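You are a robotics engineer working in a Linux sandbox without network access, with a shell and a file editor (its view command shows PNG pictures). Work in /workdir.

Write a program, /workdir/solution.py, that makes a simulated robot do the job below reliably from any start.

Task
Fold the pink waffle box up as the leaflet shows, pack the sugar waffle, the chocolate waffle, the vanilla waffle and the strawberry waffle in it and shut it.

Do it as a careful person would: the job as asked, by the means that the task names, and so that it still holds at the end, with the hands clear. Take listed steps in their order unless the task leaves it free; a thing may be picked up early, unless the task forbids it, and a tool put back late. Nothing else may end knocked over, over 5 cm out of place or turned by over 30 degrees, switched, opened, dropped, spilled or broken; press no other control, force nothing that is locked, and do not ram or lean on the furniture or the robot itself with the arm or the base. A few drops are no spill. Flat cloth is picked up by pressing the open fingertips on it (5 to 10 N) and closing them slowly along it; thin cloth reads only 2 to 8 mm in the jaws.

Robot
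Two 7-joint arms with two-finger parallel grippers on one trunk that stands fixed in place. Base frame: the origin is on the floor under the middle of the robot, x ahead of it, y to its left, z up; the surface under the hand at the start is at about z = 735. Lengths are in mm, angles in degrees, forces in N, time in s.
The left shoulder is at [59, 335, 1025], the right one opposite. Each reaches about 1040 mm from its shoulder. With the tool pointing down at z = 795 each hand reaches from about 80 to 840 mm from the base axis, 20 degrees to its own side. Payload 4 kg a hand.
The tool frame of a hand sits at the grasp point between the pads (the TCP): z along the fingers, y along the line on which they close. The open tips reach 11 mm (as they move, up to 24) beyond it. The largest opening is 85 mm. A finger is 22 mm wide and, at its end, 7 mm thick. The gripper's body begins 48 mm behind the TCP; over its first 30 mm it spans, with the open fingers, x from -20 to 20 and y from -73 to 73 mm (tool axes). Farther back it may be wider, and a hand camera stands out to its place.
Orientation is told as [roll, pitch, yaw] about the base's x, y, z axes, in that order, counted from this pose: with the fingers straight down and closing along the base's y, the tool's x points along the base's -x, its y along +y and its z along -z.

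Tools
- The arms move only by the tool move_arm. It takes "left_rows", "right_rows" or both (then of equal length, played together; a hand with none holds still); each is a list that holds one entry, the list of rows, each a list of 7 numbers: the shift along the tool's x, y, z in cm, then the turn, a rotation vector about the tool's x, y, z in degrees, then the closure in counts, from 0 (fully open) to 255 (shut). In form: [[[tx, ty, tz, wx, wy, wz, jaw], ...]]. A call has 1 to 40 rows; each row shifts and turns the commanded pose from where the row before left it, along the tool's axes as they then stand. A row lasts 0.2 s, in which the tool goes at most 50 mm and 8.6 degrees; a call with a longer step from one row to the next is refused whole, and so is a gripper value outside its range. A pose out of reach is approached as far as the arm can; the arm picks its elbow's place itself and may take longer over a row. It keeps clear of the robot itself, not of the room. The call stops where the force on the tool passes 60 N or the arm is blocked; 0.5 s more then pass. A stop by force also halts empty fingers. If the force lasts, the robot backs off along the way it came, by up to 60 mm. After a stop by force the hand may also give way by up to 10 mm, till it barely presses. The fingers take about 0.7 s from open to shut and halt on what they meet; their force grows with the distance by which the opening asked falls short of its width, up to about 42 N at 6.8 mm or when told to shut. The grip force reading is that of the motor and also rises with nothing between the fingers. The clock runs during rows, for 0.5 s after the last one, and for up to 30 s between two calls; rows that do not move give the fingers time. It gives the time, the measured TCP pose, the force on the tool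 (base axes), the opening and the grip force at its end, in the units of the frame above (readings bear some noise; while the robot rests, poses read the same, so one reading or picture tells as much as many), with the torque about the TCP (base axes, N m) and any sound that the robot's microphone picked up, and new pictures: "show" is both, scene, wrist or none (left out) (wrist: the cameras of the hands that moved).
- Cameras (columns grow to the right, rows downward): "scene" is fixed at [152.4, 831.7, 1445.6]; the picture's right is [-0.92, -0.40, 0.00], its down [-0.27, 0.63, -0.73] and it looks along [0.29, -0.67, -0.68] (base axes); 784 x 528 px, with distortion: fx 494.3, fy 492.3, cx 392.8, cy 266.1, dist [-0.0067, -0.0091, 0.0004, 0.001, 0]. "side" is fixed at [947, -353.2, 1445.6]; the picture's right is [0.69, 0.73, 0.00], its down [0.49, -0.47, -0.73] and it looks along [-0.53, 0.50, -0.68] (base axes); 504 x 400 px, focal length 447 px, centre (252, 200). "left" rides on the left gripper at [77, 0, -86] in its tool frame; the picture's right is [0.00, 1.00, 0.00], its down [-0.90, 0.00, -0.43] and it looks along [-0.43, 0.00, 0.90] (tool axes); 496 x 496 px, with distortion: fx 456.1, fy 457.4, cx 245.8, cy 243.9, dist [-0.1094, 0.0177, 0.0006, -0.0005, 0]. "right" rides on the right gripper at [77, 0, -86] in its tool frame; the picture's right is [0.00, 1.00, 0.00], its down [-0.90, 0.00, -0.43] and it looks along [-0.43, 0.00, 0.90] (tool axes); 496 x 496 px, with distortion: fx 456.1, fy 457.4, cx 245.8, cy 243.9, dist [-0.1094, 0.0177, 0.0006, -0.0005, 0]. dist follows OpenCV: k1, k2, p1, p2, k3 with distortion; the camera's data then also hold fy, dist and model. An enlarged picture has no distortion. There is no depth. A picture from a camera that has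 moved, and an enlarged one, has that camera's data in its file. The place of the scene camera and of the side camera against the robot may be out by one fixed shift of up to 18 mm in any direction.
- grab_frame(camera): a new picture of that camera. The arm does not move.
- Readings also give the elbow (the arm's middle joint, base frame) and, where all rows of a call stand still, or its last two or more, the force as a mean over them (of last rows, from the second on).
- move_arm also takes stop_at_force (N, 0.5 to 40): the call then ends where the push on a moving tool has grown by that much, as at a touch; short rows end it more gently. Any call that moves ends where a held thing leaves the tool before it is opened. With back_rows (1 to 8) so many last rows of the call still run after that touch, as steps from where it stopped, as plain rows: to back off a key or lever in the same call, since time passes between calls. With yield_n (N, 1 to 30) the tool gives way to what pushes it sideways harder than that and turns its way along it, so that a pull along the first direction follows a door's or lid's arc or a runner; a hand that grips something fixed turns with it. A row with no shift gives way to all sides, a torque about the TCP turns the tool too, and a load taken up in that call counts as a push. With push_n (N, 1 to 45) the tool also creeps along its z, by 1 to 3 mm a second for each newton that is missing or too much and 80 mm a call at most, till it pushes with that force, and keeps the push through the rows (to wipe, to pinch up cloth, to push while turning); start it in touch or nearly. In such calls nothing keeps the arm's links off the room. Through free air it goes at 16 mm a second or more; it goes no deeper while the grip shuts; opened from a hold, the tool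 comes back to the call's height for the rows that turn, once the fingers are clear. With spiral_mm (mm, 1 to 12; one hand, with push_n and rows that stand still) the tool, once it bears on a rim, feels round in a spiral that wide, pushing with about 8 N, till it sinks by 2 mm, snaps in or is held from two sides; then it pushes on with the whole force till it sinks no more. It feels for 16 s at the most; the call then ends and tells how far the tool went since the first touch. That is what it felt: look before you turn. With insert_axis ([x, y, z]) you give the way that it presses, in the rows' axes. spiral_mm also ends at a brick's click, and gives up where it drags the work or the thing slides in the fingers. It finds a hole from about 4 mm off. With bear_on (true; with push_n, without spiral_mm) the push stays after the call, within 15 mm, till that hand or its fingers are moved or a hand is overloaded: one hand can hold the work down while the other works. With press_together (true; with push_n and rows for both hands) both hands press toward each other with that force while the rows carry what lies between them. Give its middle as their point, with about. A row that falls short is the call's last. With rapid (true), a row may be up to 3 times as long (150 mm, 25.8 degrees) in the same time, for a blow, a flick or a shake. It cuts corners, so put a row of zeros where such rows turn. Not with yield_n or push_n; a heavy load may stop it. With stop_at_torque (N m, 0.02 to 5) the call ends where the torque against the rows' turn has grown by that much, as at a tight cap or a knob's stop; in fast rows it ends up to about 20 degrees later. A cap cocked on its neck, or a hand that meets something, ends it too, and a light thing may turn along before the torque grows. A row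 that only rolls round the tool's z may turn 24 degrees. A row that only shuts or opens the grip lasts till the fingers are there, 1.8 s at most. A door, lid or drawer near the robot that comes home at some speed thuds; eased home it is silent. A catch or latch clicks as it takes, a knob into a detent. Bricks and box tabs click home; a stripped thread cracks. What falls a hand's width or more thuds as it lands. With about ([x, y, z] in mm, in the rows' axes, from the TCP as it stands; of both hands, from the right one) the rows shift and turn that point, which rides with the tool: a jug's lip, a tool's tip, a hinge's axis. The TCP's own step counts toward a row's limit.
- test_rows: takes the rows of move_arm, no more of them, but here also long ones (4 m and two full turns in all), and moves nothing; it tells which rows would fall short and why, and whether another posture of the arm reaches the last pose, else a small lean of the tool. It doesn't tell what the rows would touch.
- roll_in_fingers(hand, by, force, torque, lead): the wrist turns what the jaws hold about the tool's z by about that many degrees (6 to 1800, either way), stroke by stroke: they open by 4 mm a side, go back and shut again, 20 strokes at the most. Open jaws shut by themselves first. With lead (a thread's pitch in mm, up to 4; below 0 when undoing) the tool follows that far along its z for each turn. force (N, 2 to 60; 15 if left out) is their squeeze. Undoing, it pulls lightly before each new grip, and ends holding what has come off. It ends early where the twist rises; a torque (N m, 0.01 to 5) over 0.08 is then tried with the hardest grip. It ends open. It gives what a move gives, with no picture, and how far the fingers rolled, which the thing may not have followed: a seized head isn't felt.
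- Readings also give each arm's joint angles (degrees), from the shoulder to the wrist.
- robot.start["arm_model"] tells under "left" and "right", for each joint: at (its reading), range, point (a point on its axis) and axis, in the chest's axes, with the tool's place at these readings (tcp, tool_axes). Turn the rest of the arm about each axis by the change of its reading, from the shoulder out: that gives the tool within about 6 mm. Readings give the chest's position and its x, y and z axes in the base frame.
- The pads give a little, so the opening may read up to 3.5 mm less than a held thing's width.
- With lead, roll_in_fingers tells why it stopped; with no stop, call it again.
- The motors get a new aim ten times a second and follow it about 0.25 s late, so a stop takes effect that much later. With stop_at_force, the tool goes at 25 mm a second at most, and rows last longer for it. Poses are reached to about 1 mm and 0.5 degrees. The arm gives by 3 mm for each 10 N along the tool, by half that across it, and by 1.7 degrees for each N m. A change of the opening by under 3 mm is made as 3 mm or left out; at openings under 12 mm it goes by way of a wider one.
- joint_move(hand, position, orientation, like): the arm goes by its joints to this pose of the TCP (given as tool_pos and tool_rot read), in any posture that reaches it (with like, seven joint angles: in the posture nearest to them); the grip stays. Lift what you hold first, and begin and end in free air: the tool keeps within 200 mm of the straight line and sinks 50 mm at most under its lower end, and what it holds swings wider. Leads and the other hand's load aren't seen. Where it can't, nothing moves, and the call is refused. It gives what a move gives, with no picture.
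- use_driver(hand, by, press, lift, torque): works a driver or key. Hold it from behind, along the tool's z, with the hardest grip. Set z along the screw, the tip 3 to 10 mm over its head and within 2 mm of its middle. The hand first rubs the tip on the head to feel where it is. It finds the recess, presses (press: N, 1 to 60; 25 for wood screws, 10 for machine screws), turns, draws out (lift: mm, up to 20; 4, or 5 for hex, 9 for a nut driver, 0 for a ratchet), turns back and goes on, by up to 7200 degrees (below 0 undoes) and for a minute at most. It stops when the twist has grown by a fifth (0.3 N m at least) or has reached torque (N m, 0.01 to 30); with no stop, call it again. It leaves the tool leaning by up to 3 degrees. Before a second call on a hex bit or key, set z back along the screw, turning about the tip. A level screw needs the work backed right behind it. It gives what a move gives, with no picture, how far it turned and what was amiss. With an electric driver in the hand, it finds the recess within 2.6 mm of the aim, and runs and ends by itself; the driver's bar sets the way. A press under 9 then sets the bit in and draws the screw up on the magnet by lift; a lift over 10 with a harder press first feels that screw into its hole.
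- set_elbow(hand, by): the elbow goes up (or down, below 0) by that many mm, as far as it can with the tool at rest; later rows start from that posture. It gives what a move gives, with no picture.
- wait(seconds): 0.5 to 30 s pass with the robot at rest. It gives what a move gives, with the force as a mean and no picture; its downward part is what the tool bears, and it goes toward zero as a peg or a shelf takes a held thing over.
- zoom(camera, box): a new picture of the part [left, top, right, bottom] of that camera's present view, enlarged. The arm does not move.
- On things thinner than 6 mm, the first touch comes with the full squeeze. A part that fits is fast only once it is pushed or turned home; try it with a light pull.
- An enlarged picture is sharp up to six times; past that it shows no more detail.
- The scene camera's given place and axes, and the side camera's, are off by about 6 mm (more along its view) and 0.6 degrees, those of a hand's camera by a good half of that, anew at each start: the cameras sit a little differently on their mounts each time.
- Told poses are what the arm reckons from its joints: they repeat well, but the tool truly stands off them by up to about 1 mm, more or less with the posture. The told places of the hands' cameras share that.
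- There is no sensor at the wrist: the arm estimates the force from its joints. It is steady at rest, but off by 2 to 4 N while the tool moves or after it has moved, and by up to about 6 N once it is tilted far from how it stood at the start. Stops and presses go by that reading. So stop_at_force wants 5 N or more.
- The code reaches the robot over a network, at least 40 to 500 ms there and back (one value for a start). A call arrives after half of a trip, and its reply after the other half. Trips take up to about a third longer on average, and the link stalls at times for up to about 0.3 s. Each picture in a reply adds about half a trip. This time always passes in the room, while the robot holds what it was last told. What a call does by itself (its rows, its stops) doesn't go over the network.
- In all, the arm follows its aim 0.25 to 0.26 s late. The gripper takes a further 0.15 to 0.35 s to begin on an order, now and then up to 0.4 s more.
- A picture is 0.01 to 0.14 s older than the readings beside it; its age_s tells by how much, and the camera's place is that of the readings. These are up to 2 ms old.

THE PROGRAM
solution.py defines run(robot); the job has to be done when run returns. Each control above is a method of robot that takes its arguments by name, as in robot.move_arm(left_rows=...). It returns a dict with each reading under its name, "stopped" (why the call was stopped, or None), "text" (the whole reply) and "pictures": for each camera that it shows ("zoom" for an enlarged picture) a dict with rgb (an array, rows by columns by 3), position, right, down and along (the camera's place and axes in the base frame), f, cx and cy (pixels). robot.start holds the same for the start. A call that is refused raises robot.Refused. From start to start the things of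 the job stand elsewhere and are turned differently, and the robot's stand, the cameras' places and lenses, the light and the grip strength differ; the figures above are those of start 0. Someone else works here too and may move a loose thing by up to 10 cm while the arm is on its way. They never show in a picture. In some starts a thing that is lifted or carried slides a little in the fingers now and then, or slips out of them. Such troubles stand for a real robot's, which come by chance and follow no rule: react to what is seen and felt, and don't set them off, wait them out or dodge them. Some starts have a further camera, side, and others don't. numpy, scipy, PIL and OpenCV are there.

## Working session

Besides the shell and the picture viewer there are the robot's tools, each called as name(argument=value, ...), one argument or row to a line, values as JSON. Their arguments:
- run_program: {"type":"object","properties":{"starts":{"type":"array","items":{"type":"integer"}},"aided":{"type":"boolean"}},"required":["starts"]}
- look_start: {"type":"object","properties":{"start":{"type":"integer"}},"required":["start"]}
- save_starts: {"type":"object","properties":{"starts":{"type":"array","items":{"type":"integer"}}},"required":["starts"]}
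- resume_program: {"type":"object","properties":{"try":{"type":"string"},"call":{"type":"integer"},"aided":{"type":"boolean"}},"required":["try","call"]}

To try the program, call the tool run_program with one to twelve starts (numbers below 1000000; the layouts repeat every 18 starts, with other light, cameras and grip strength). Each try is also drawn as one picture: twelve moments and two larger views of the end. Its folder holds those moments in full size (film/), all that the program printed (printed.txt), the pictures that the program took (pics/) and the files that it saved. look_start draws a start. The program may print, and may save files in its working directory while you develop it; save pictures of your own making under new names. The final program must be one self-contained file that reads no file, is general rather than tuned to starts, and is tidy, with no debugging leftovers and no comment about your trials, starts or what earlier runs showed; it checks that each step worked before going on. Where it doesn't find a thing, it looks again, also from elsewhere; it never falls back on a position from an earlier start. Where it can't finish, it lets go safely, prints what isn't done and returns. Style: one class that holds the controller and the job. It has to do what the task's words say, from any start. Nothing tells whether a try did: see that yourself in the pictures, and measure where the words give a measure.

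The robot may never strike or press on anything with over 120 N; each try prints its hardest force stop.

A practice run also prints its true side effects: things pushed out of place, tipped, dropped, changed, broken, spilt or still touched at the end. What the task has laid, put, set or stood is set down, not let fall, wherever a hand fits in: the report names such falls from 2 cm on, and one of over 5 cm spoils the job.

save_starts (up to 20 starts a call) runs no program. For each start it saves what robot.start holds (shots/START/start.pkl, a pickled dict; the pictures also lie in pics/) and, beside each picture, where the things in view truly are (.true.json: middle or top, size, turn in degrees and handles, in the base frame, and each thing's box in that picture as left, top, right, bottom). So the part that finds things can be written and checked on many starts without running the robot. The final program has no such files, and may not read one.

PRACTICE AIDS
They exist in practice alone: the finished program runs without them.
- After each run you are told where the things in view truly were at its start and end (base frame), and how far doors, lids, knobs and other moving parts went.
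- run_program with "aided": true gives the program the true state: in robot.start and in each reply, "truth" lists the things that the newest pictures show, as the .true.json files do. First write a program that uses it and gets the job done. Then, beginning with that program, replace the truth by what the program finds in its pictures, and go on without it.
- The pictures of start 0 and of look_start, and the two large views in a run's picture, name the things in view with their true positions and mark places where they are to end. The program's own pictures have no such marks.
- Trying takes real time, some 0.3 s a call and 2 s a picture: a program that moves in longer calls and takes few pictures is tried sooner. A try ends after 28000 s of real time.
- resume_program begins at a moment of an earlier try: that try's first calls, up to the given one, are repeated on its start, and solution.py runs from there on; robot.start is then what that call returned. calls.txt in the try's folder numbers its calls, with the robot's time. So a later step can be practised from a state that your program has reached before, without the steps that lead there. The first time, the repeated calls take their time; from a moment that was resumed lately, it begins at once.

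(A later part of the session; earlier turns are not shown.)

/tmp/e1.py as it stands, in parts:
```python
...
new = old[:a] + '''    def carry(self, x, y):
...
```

```bash
cd /workdir && for d in runs/086_*; do echo $d; ls $d/pics | grep png | tr '\n' ' '; echo; done | tail -6; cat runs/086_start5012/printed.txt; ls runs/086_start5012; cat src/f_pack.py
```

```text
runs/086_start5010
000_left.png 000_right.png 000_scene.png 000_side.png 004_left.png 005_right.png 008_left.png 010_left.png 014_scene.png 015_right.png 016_left.png 017_side.png 019_right.png 022_scene.png 023_right.png 024_left.png 025_side.png 030_scene.png 031_right.png 032_left.png 033_side.png 047_scene.png 048_right.png 049_left.png 050_side.png 054_scene.png 055_right.png 056_left.png 057_side.png 064_scene.png 065_right.png 066_left.png 067_side.png 069_scene.png 070_right.png 071_left.png 072_side.png 076_scene.png 077_right.png 078_left.png 079_side.png 093_scene.png 094_right.png 095_left.png 096_side.png 098_scene.png 099_right.png 100_left.png 101_side.png 105_scene.png 106_right.png 107_left.png 108_side.png 123_scene.png 124_right.png 125_left.png 126_side.png 128_scene.png 129_right.png 130_left.png 131_side.png 135_scene.png 136_right.png 137_left.png 138_side.png 152_scene.png 153_right.png 154_left.png 155_side.png 157_scene.png 158_right.png 159_left.png 160_side.png 164_scene.png 165_right.png 166_left.png 167_side.png 190_scene.png 191_right.png 192_left.png 193_side.png 196_scene.png 197_right.png 198_left.png 199_side.png 213_scene.png 214_right.png 215_left.png 216_side.png 219_scene.png 220_right.png 221_left.png 222_side.png 228_scene.png 229_right.png 230_left.png 231_side.png 234_scene.png 235_right.png 236_left.png 237_side.png 241_scene.png 242_right.png 243_left.png 244_side.png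 256_scene.png 257_right.png 258_left.png 259_side.png 262_scene.png 263_right.png 264_left.png 265_side.png 269_scene.png 270_right.png 271_left.png 272_side.png 285_scene.png 286_right.png 287_left.png 288_side.png 291_scene.png 292_right.png 293_left.png 294_side.png 298_scene.png 299_right.png 300_left.png 301_side.png 313_scene.png 314_right.png 315_left.png 316_side.png 319_scene.png 320_right.png 321_left.png 322_side.png 329_scene.png 330_right.png 331_left.png 332_side.png 334_right.png 336_right.png 338_right.png 340_right.png 348_scene.png 349_right.png 350_left.png 351_side.png 352_right.png 358_right.png 360_right.png 362_right.png 364_right.png 373_scene.png 374_right.png 375_left.png 376_side.png 377_right.png 383_right.png 385_right.png 387_right.png 389_right.png 397_scene.png 398_right.png 399_left.png 400_side.png 401_right.png 408_right.png 410_right.png 412_right.png 414_right.png 423_scene.png 424_right.png 425_left.png 426_side.png 427_right.png 433_right.png 436_scene.png 437_right.png 438_left.png 439_side.png 441_scene.png 442_right.png 443_left.png 444_side.png 448_scene.png 449_right.png 450_left.png 451_side.png 475_scene.png 476_right.png 477_left.png 478_side.png 
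runs/086_start5011
000_left.png 000_right.png 000_scene.png 000_side.png 004_left.png 005_right.png 008_left.png 010_left.png 014_scene.png 015_right.png 016_left.png 017_side.png 019_right.png 022_scene.png 023_right.png 024_left.png 025_side.png 029_scene.png 030_right.png 031_left.png 032_side.png 046_scene.png 047_right.png 048_left.png 049_side.png 053_scene.png 054_right.png 055_left.png 056_side.png 063_scene.png 064_right.png 065_left.png 066_side.png 068_scene.png 069_right.png 070_left.png 071_side.png 075_scene.png 076_right.png 077_left.png 078_side.png 094_scene.png 095_right.png 096_left.png 097_side.png 099_scene.png 100_right.png 101_left.png 102_side.png 106_scene.png 107_right.png 108_left.png 109_side.png 124_scene.png 125_right.png 126_left.png 127_side.png 129_scene.png 130_right.png 131_left.png 132_side.png 136_scene.png 137_right.png 138_left.png 139_side.png 153_scene.png 154_right.png 155_left.png 156_side.png 158_scene.png 159_right.png 160_left.png 161_side.png 165_scene.png 166_right.png 167_left.png 168_side.png 191_scene.png 192_right.png 193_left.png 194_side.png 197_scene.png 198_right.png 199_left.png 200_side.png 214_scene.png 215_right.png 216_left.png 217_side.png 220_scene.png 221_right.png 222_left.png 223_side.png 229_scene.png 230_right.png 231_left.png 232_side.png 235_scene.png 236_right.png 237_left.png 238_side.png 242_scene.png 243_right.png 244_left.png 245_side.png 257_scene.png 258_right.png 259_left.png 260_side.png 263_scene.png 264_right.png 265_left.png 266_side.png 270_scene.png 271_right.png 272_left.png 273_side.png 285_scene.png 286_right.png 287_left.png 288_side.png 291_scene.png 292_right.png 293_left.png 294_side.png 298_scene.png 299_right.png 300_left.png 301_side.png 313_scene.png 314_right.png 315_left.png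 316_side.png 319_scene.png 320_right.png 321_left.png 322_side.png 329_scene.png 330_right.png 331_left.png 332_side.png 334_right.png 336_right.png 338_right.png 340_right.png 348_scene.png 349_right.png 350_left.png 351_side.png 352_right.png 358_right.png 360_right.png 362_right.png 364_right.png 373_scene.png 374_right.png 375_left.png 376_side.png 377_right.png 383_right.png 385_right.png 387_right.png 389_right.png 402_scene.png 403_right.png 404_left.png 405_side.png 406_right.png 412_right.png 414_right.png 416_right.png 418_right.png 431_scene.png 432_right.png 433_left.png 434_side.png 435_right.png 441_right.png 444_scene.png 445_right.png 446_left.png 447_side.png 449_scene.png 450_right.png 451_left.png 452_side.png 456_scene.png 457_right.png 458_left.png 459_side.png 481_scene.png 482_right.png 483_left.png 484_side.png 
runs/086_start5012
000_left.png 000_right.png 000_scene.png 000_side.png 004_left.png 005_right.png 008_left.png 010_left.png 014_scene.png 015_right.png 016_left.png 017_side.png 019_right.png 022_scene.png 023_right.png 024_left.png 025_side.png 029_scene.png 030_right.png 031_left.png 032_side.png 047_scene.png 048_right.png 049_left.png 050_side.png 054_scene.png 055_right.png 056_left.png 057_side.png 064_scene.png 065_right.png 066_left.png 067_side.png 069_scene.png 070_right.png 071_left.png 072_side.png 077_scene.png 078_right.png 079_left.png 080_side.png 094_scene.png 095_right.png 096_left.png 097_side.png 099_scene.png 100_right.png 101_left.png 102_side.png 106_scene.png 107_right.png 108_left.png 109_side.png 123_scene.png 124_right.png 125_left.png 126_side.png 128_scene.png 129_right.png 130_left.png 131_side.png 135_scene.png 136_right.png 137_left.png 138_side.png 152_scene.png 153_right.png 154_left.png 155_side.png 157_scene.png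 158_right.png 159_left.png 160_side.png 164_scene.png 165_right.png 166_left.png 167_side.png 191_scene.png 192_right.png 193_left.png 194_side.png 197_scene.png 198_right.png 199_left.png 200_side.png 214_scene.png 215_right.png 216_left.png 217_side.png 220_scene.png 221_right.png 222_left.png 223_side.png 229_scene.png 230_right.png 231_left.png 232_side.png 235_scene.png 236_right.png 237_left.png 238_side.png 242_scene.png 243_right.png 244_left.png 245_side.png 257_scene.png 258_right.png 259_left.png 260_side.png 263_scene.png 264_right.png 265_left.png 266_side.png 270_scene.png 271_right.png 272_left.png 273_side.png 285_scene.png 286_right.png 287_left.png 288_side.png 291_scene.png 292_right.png 293_left.png 294_side.png 298_scene.png 299_right.png 300_left.png 301_side.png 314_scene.png 315_right.png 316_left.png 317_side.png 320_scene.png 321_right.png 322_left.png 323_side.png 330_scene.png 331_right.png 332_left.png 333_side.png 335_right.png 337_right.png 339_right.png 341_right.png 349_scene.png 350_right.png 351_left.png 352_side.png 353_right.png 359_right.png 361_right.png 363_right.png 365_right.png 374_scene.png 375_right.png 376_left.png 377_side.png 378_right.png 384_right.png 386_right.png 388_right.png 390_right.png 399_scene.png 400_right.png 401_left.png 402_side.png 403_right.png 409_right.png 411_right.png 413_right.png 424_scene.png 425_right.png 426_left.png 427_side.png 429_right.png 431_right.png 433_right.png 435_right.png 446_scene.png 447_right.png 448_left.png 449_side.png 450_right.png 456_right.png 459_scene.png 460_right.png 461_left.png 462_side.png 464_scene.png 465_right.png 466_left.png 467_side.png 471_scene.png 472_right.png 473_left.png 474_side.png 496_scene.png 497_right.png 498_left.png 499_side.png 
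Trying again: the waffle is not where it should be.
The box is folded, packed and shut.
calls.txt
film
film.png
pics
printed.txt
solution.py

    # ---------------------------------------------------------------- packing

    def look_down(self, point, height=190.0):
        """A view from the right hand's camera, straight down on a point, or as near to that as the left hand allows."""
        y = min(point[1] - 30.0, self.aim[LEFT][0][1] - 215.0)
        self.travel(RIGHT, np.array([point[0], y, TABLE + height]), attitude(-90, 0, -25), FULL_OPENING)
        return self.take(RIGHT)[0]

    def seek_waffle(self, flavour, places):
        """Looks at these places, then all round the tray, till it finds a waffle; gives its pose and its top's height."""
        around = [self.tray[:2] + offset for offset in ((0, 0), (0, 180), (0, -150), (120, 0), (-80, 0))]
        for place in list(places) + around + [self.box[:2]]:
            view = self.look_down(place, 230.0)
            for pose, top, kind in self.find_waffles(view, place):
                if kind == flavour:
                    self.locate_tray([view])
                    flat = WAFFLE[2] + (4.0 if on_tray(self.tray, pose) else CARD if self.in_box(pose, 0.0) else 0.0)
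                    return pose, top if top > flat + 8.0 else flat
        raise RuntimeError(f"the {flavour} waffle is not to be found")

    def in_box(self, pose, size=WAFFLE):
        """Whether a rectangle of this half size around a pose lies within the walls."""
        corners = within(self.box, placed(pose, grid([-1, 1], [-1, 1], [0]) * size))
        return bool(np.all(np.abs(corners[:, :2]) < (HALF_X, HALF_Y)))

    def waffle_near(self, place, top, leeway):
        """The pose, the top and the flavour of the waffle that the right hand's camera shows this near to a place."""
        for waffle in self.find_waffles(self.take(RIGHT)[0], place, top, reach=90.0):
            if np.linalg.norm(waffle[0][:2] - place[:2]) < leeway:
                return waffle
        raise RuntimeError("the waffle is not where it should be")

    def grip(self):
        """Closes the right hand on a waffle, so that it is held lightly and steadily."""
        place, axes = self.aim[RIGHT]
        opening = GRIP_OPENING
        for _ in range(6):
            self.move(RIGHT, [(place, axes, 56.0)])
            self.move(RIGHT, [(place, axes, opening)])
            width = self.reading["right_width"]
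            self.rest(0.5)
            steady, squeeze = abs(self.reading["right_width"] - width) < 1.0, self.reading["right_gripper_force"]
            if steady and LIGHT_GRIP[0] < squeeze < LIGHT_GRIP[1]:
                self.carrying = True
                return
            opening += -0.8 if steady and squeeze <= LIGHT_GRIP[0] else 0.5
        raise RuntimeError("the fingers get no hold of the waffle")

    def draw_off_wall(self, pose, top):
        """Slides a waffle toward the middle of the box, with the fingertips resting on it."""
        place = np.array([*pose[:2], TABLE + top])
        inward = self.at(0, 0, top) - place
        self.travel(RIGHT, *self.tip_at(place + 35.0 * UP, attitude(-45 + wrap(pose[2] - 45, 180)), 30.0), 30.0, height=70.0)
        self.shift(RIGHT, -37.0 * UP, step=3.0, stop_at_force=6.0)
        self.shift(RIGHT, 25.0 * inward / np.linalg.norm(inward), step=5.0, stop_at_force=8.0)
        self.shift(RIGHT, 50.0 * UP)

    def pick(self, flavour, pose, top):
        """Takes a waffle by its long sides, as far down as the fingers get; gives how far their tips are below its top."""
        def grasp(tips):
            return self.tip_at(np.array([*pose[:2], TABLE + tips]), attitude(-45 + wrap(pose[2] + 45, 180)), 50.0)

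        opening, bite = (61.0, 6.0) if self.in_box(pose, 0.0) else (64.0, 15.0)
        self.travel(RIGHT, *grasp(top + 45.0), opening, height=70.0)
        pose, top, kind = self.waffle_near(pose, top, 25.0)
        if kind != flavour:
            raise RuntimeError(f"the {flavour} waffle is not where it should be")
        if not self.move(RIGHT, [grasp(top + 20.0), grasp(top + 8.0)], stop_at_force=10.0):
            raise RuntimeError(f"the fingers met something over the {flavour} waffle")
        pose, *_ = self.waffle_near(pose, top, 8.0)
        if not self.move(RIGHT, [grasp(top + 6.0), grasp(top - bite)], step=4.0, stop_at_force=7.0):
            self.shift(RIGHT, 2.0 * UP)
            bite = grasp(top)[0][2] - self.aim[RIGHT][0][2]
            if bite < 4.0:
                raise RuntimeError(f"the fingers met something at the {flavour} waffle")
        self.grip()
        return bite

    def carry(self, x, y):
        """Takes the waffle to just over a place in the box, keeping it as low as the walls allow."""
        height = SHIFTING_HEIGHT if self.in_box((*self.aim[RIGHT][0][:2], 0.0), 0.0) else CARRYING_HEIGHT
        for _ in range(3):
            before = self.box
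            self.shift(RIGHT, (TABLE + height + tip_reach(50.0) - self.aim[RIGHT][0][2]) * UP, step=20.0)
            self.travel(RIGHT, *self.tip_at(self.at(x, y, height), self.axes(0), 50.0), height=0.0)
            free = self.shift(RIGHT, (SHIFTING_HEIGHT - height) * UP, stop_at_force=7.0)
            self.locate_box(self.take())
            if free and np.linalg.norm(self.box - before) < 6.0:
                return
            height = CARRYING_HEIGHT
        raise RuntimeError("the way into the box is not free")

    def lay(self, flavour, bite):
        """Carries the waffle over its bed, sees how it sits in the fingers by now, and sets it down."""
        x, y, lean = BEDS[flavour]
        self.carry(x, y)
        pose, top, _ = self.waffle_near(self.aim[RIGHT][0], SHIFTING_HEIGHT + bite, 25.0)
        x -= (pose[:2] - self.aim[RIGHT][0][:2]) @ self.along(1, 0, 0)[:2]
        down = max(LOWEST_HEIGHT, CARD + WAFFLE[2] - (top - SHIFTING_HEIGHT))
        way = [self.tip_at(self.at(x, y, tips), self.axes(0, 0, lean), 50.0) for tips in (SHIFTING_HEIGHT, down + 20.0, down)]
        self.move(RIGHT, way[:2], step=20.0)
        self.move(RIGHT, way[2:], step=4.0, stop_at_force=7.0)
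        self.carrying = False
        self.move(RIGHT, [(*self.aim[RIGHT], 58.0)])
        self.shift(RIGHT, -70.0 * self.aim[RIGHT][1][:, 2])

    def packed(self):
        """The flavours of the waffles that lie flat in their beds."""
        view, flat = self.look_down(self.at(0, 0, 0)), CARD + WAFFLE[2]
        return {flavour for pose, top, flavour in self.find_waffles(view, self.box, flat, reach=130.0)
                if self.in_box(pose) and top < flat + 8.0 and np.linalg.norm(pose[:2] - self.at(*BEDS[flavour])[:2]) < 15.0}

    def pack(self):
        """Packs the waffles one by one. One that is moved or slips, even into the box, is looked for and taken again."""
        tries, places = dict.fromkeys(BEDS, 0), []
        while True:
            packed = self.packed()
            left = [flavour for flavour in BEDS if flavour not in packed]
            if not left:
                return
            flavour = min(left, key=lambda flavour: tries[flavour] // 3)
            tries[flavour] += 1
            if tries[flavour] > 3:
                raise RuntimeError(f"the {flavour} waffle did not get into the box")
            try:
                pose, top = self.seek_waffle(flavour, places)
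                if self.in_box(pose, 0.0) and not self.in_box(pose, FINGER_ROOM):
                    self.draw_off_wall(pose, top)
                    self.check()
                else:
                    self.lay(flavour, self.pick(flavour, pose, top))
                    places = []
            except RuntimeError as trouble:
                places = [self.aim[RIGHT][0][:2]]
                self.recover(trouble)
                self.check()
```

View /workdir/runs/086_start5012/film.png

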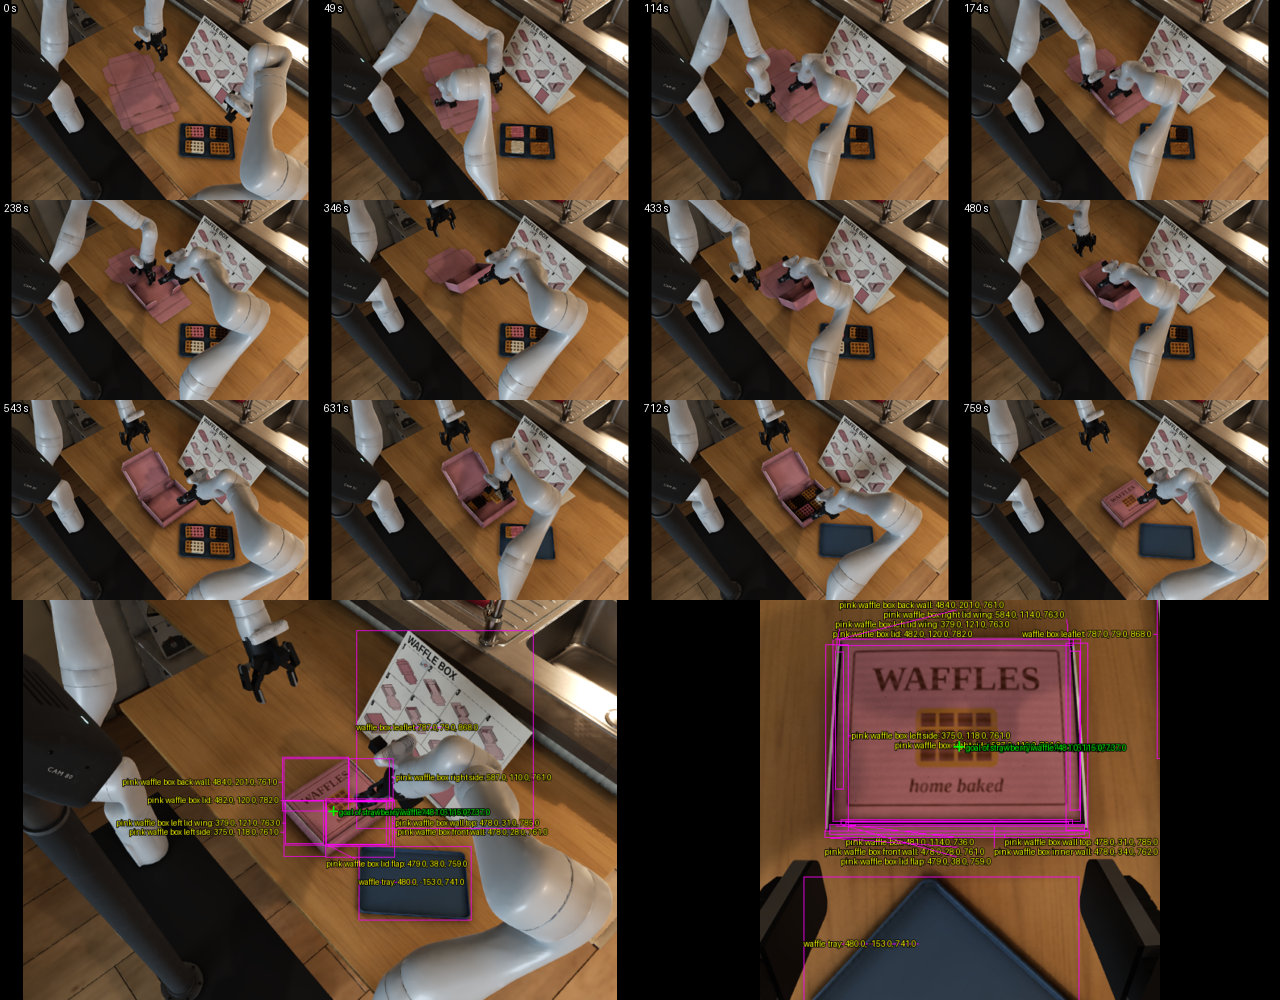

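```bash
cd /workdir && cat > packed_sheet.py <<'E'
import sys,glob,os,re
from PIL import Image, ImageDraw
ims=[]
for d in sorted(glob.glob(f'runs/{sys.argv[1]}_*')):
    fs=sorted(os.listdir(d+'/pics'))
    n=lambda f:int(f.split('_')[0])
    scenes={n(f) for f in fs if f.endswith('scene.png')}
    solo=[f for f in fs if f.endswith('right.png') and n(f)-1 not in scenes and n(f)>0]
    f=max(solo,key=n)
    im=Image.open(f'{d}/pics/{f}').convert('RGB').crop((48,48,448,448)).resize((300,300))
    ImageDraw.Draw(im).text((4,4),d.split('start')[1]+' '+f,fill=(255,255,0))
    ims.append(im)
c=3 if len(ims)<=9 else 4
S=Image.new('RGB',(300*c,300*((len(ims)+c-1)//c)))
for i,im in enumerate(ims): S.paste(im,(300*(i%c),300*(i//c)))
S.save(f'/tmp/packed_{sys.argv[1]}.png')
E
python3 packed_sheet.py 086
python3 - <<'E'
from PIL import Image, ImageDraw
d='/workdir/runs/086_start5012/pics/'
fs=['409_right','411_right','413_right','425_right','429_right','431_right','433_right','435_right']
S=Image.new('RGB',(1200,600))
for i,f in enumerate(fs):
    im=Image.open(d+f+'.png').convert('RGB').resize((300,300)); ImageDraw.Draw(im).text((4,4),f,fill=(255,255,0)); S.paste(im,(300*(i%4),300*(i//4)))
S.save('/tmp/retry5012.png')
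E
sed -n '405,432p' runs/086_start5012/calls.txt | cut -c1-200
```

```text
405 675.6 s move_arm
406 675.7 s grab_frame
407 678.1 s move_arm
408 679.3 s move_arm
409 680.5 s move_arm
410 681.7 s wait
411 682.9 s move_arm
412 684.2 s move_arm
413 685.4 s wait
414 686.7 s move_arm
415 688.9 s move_arm
416 690.5 s move_arm
417 690.6 s grab_frame
418 690.7 s grab_frame
419 691.0 s grab_frame
420 691.2 s grab_frame
421 691.9 s grab_frame
422 693.4 s move_arm
423 695.0 s move_arm
424 696.2 s move_arm
425 697.4 s move_arm
426 701.0 s move_arm
427 701.0 s grab_frame
428 702.8 s move_arm
429 704.4 s move_arm
430 704.5 s grab_frame
431 704.6 s grab_frame
432 704.7 s grab_frame
```

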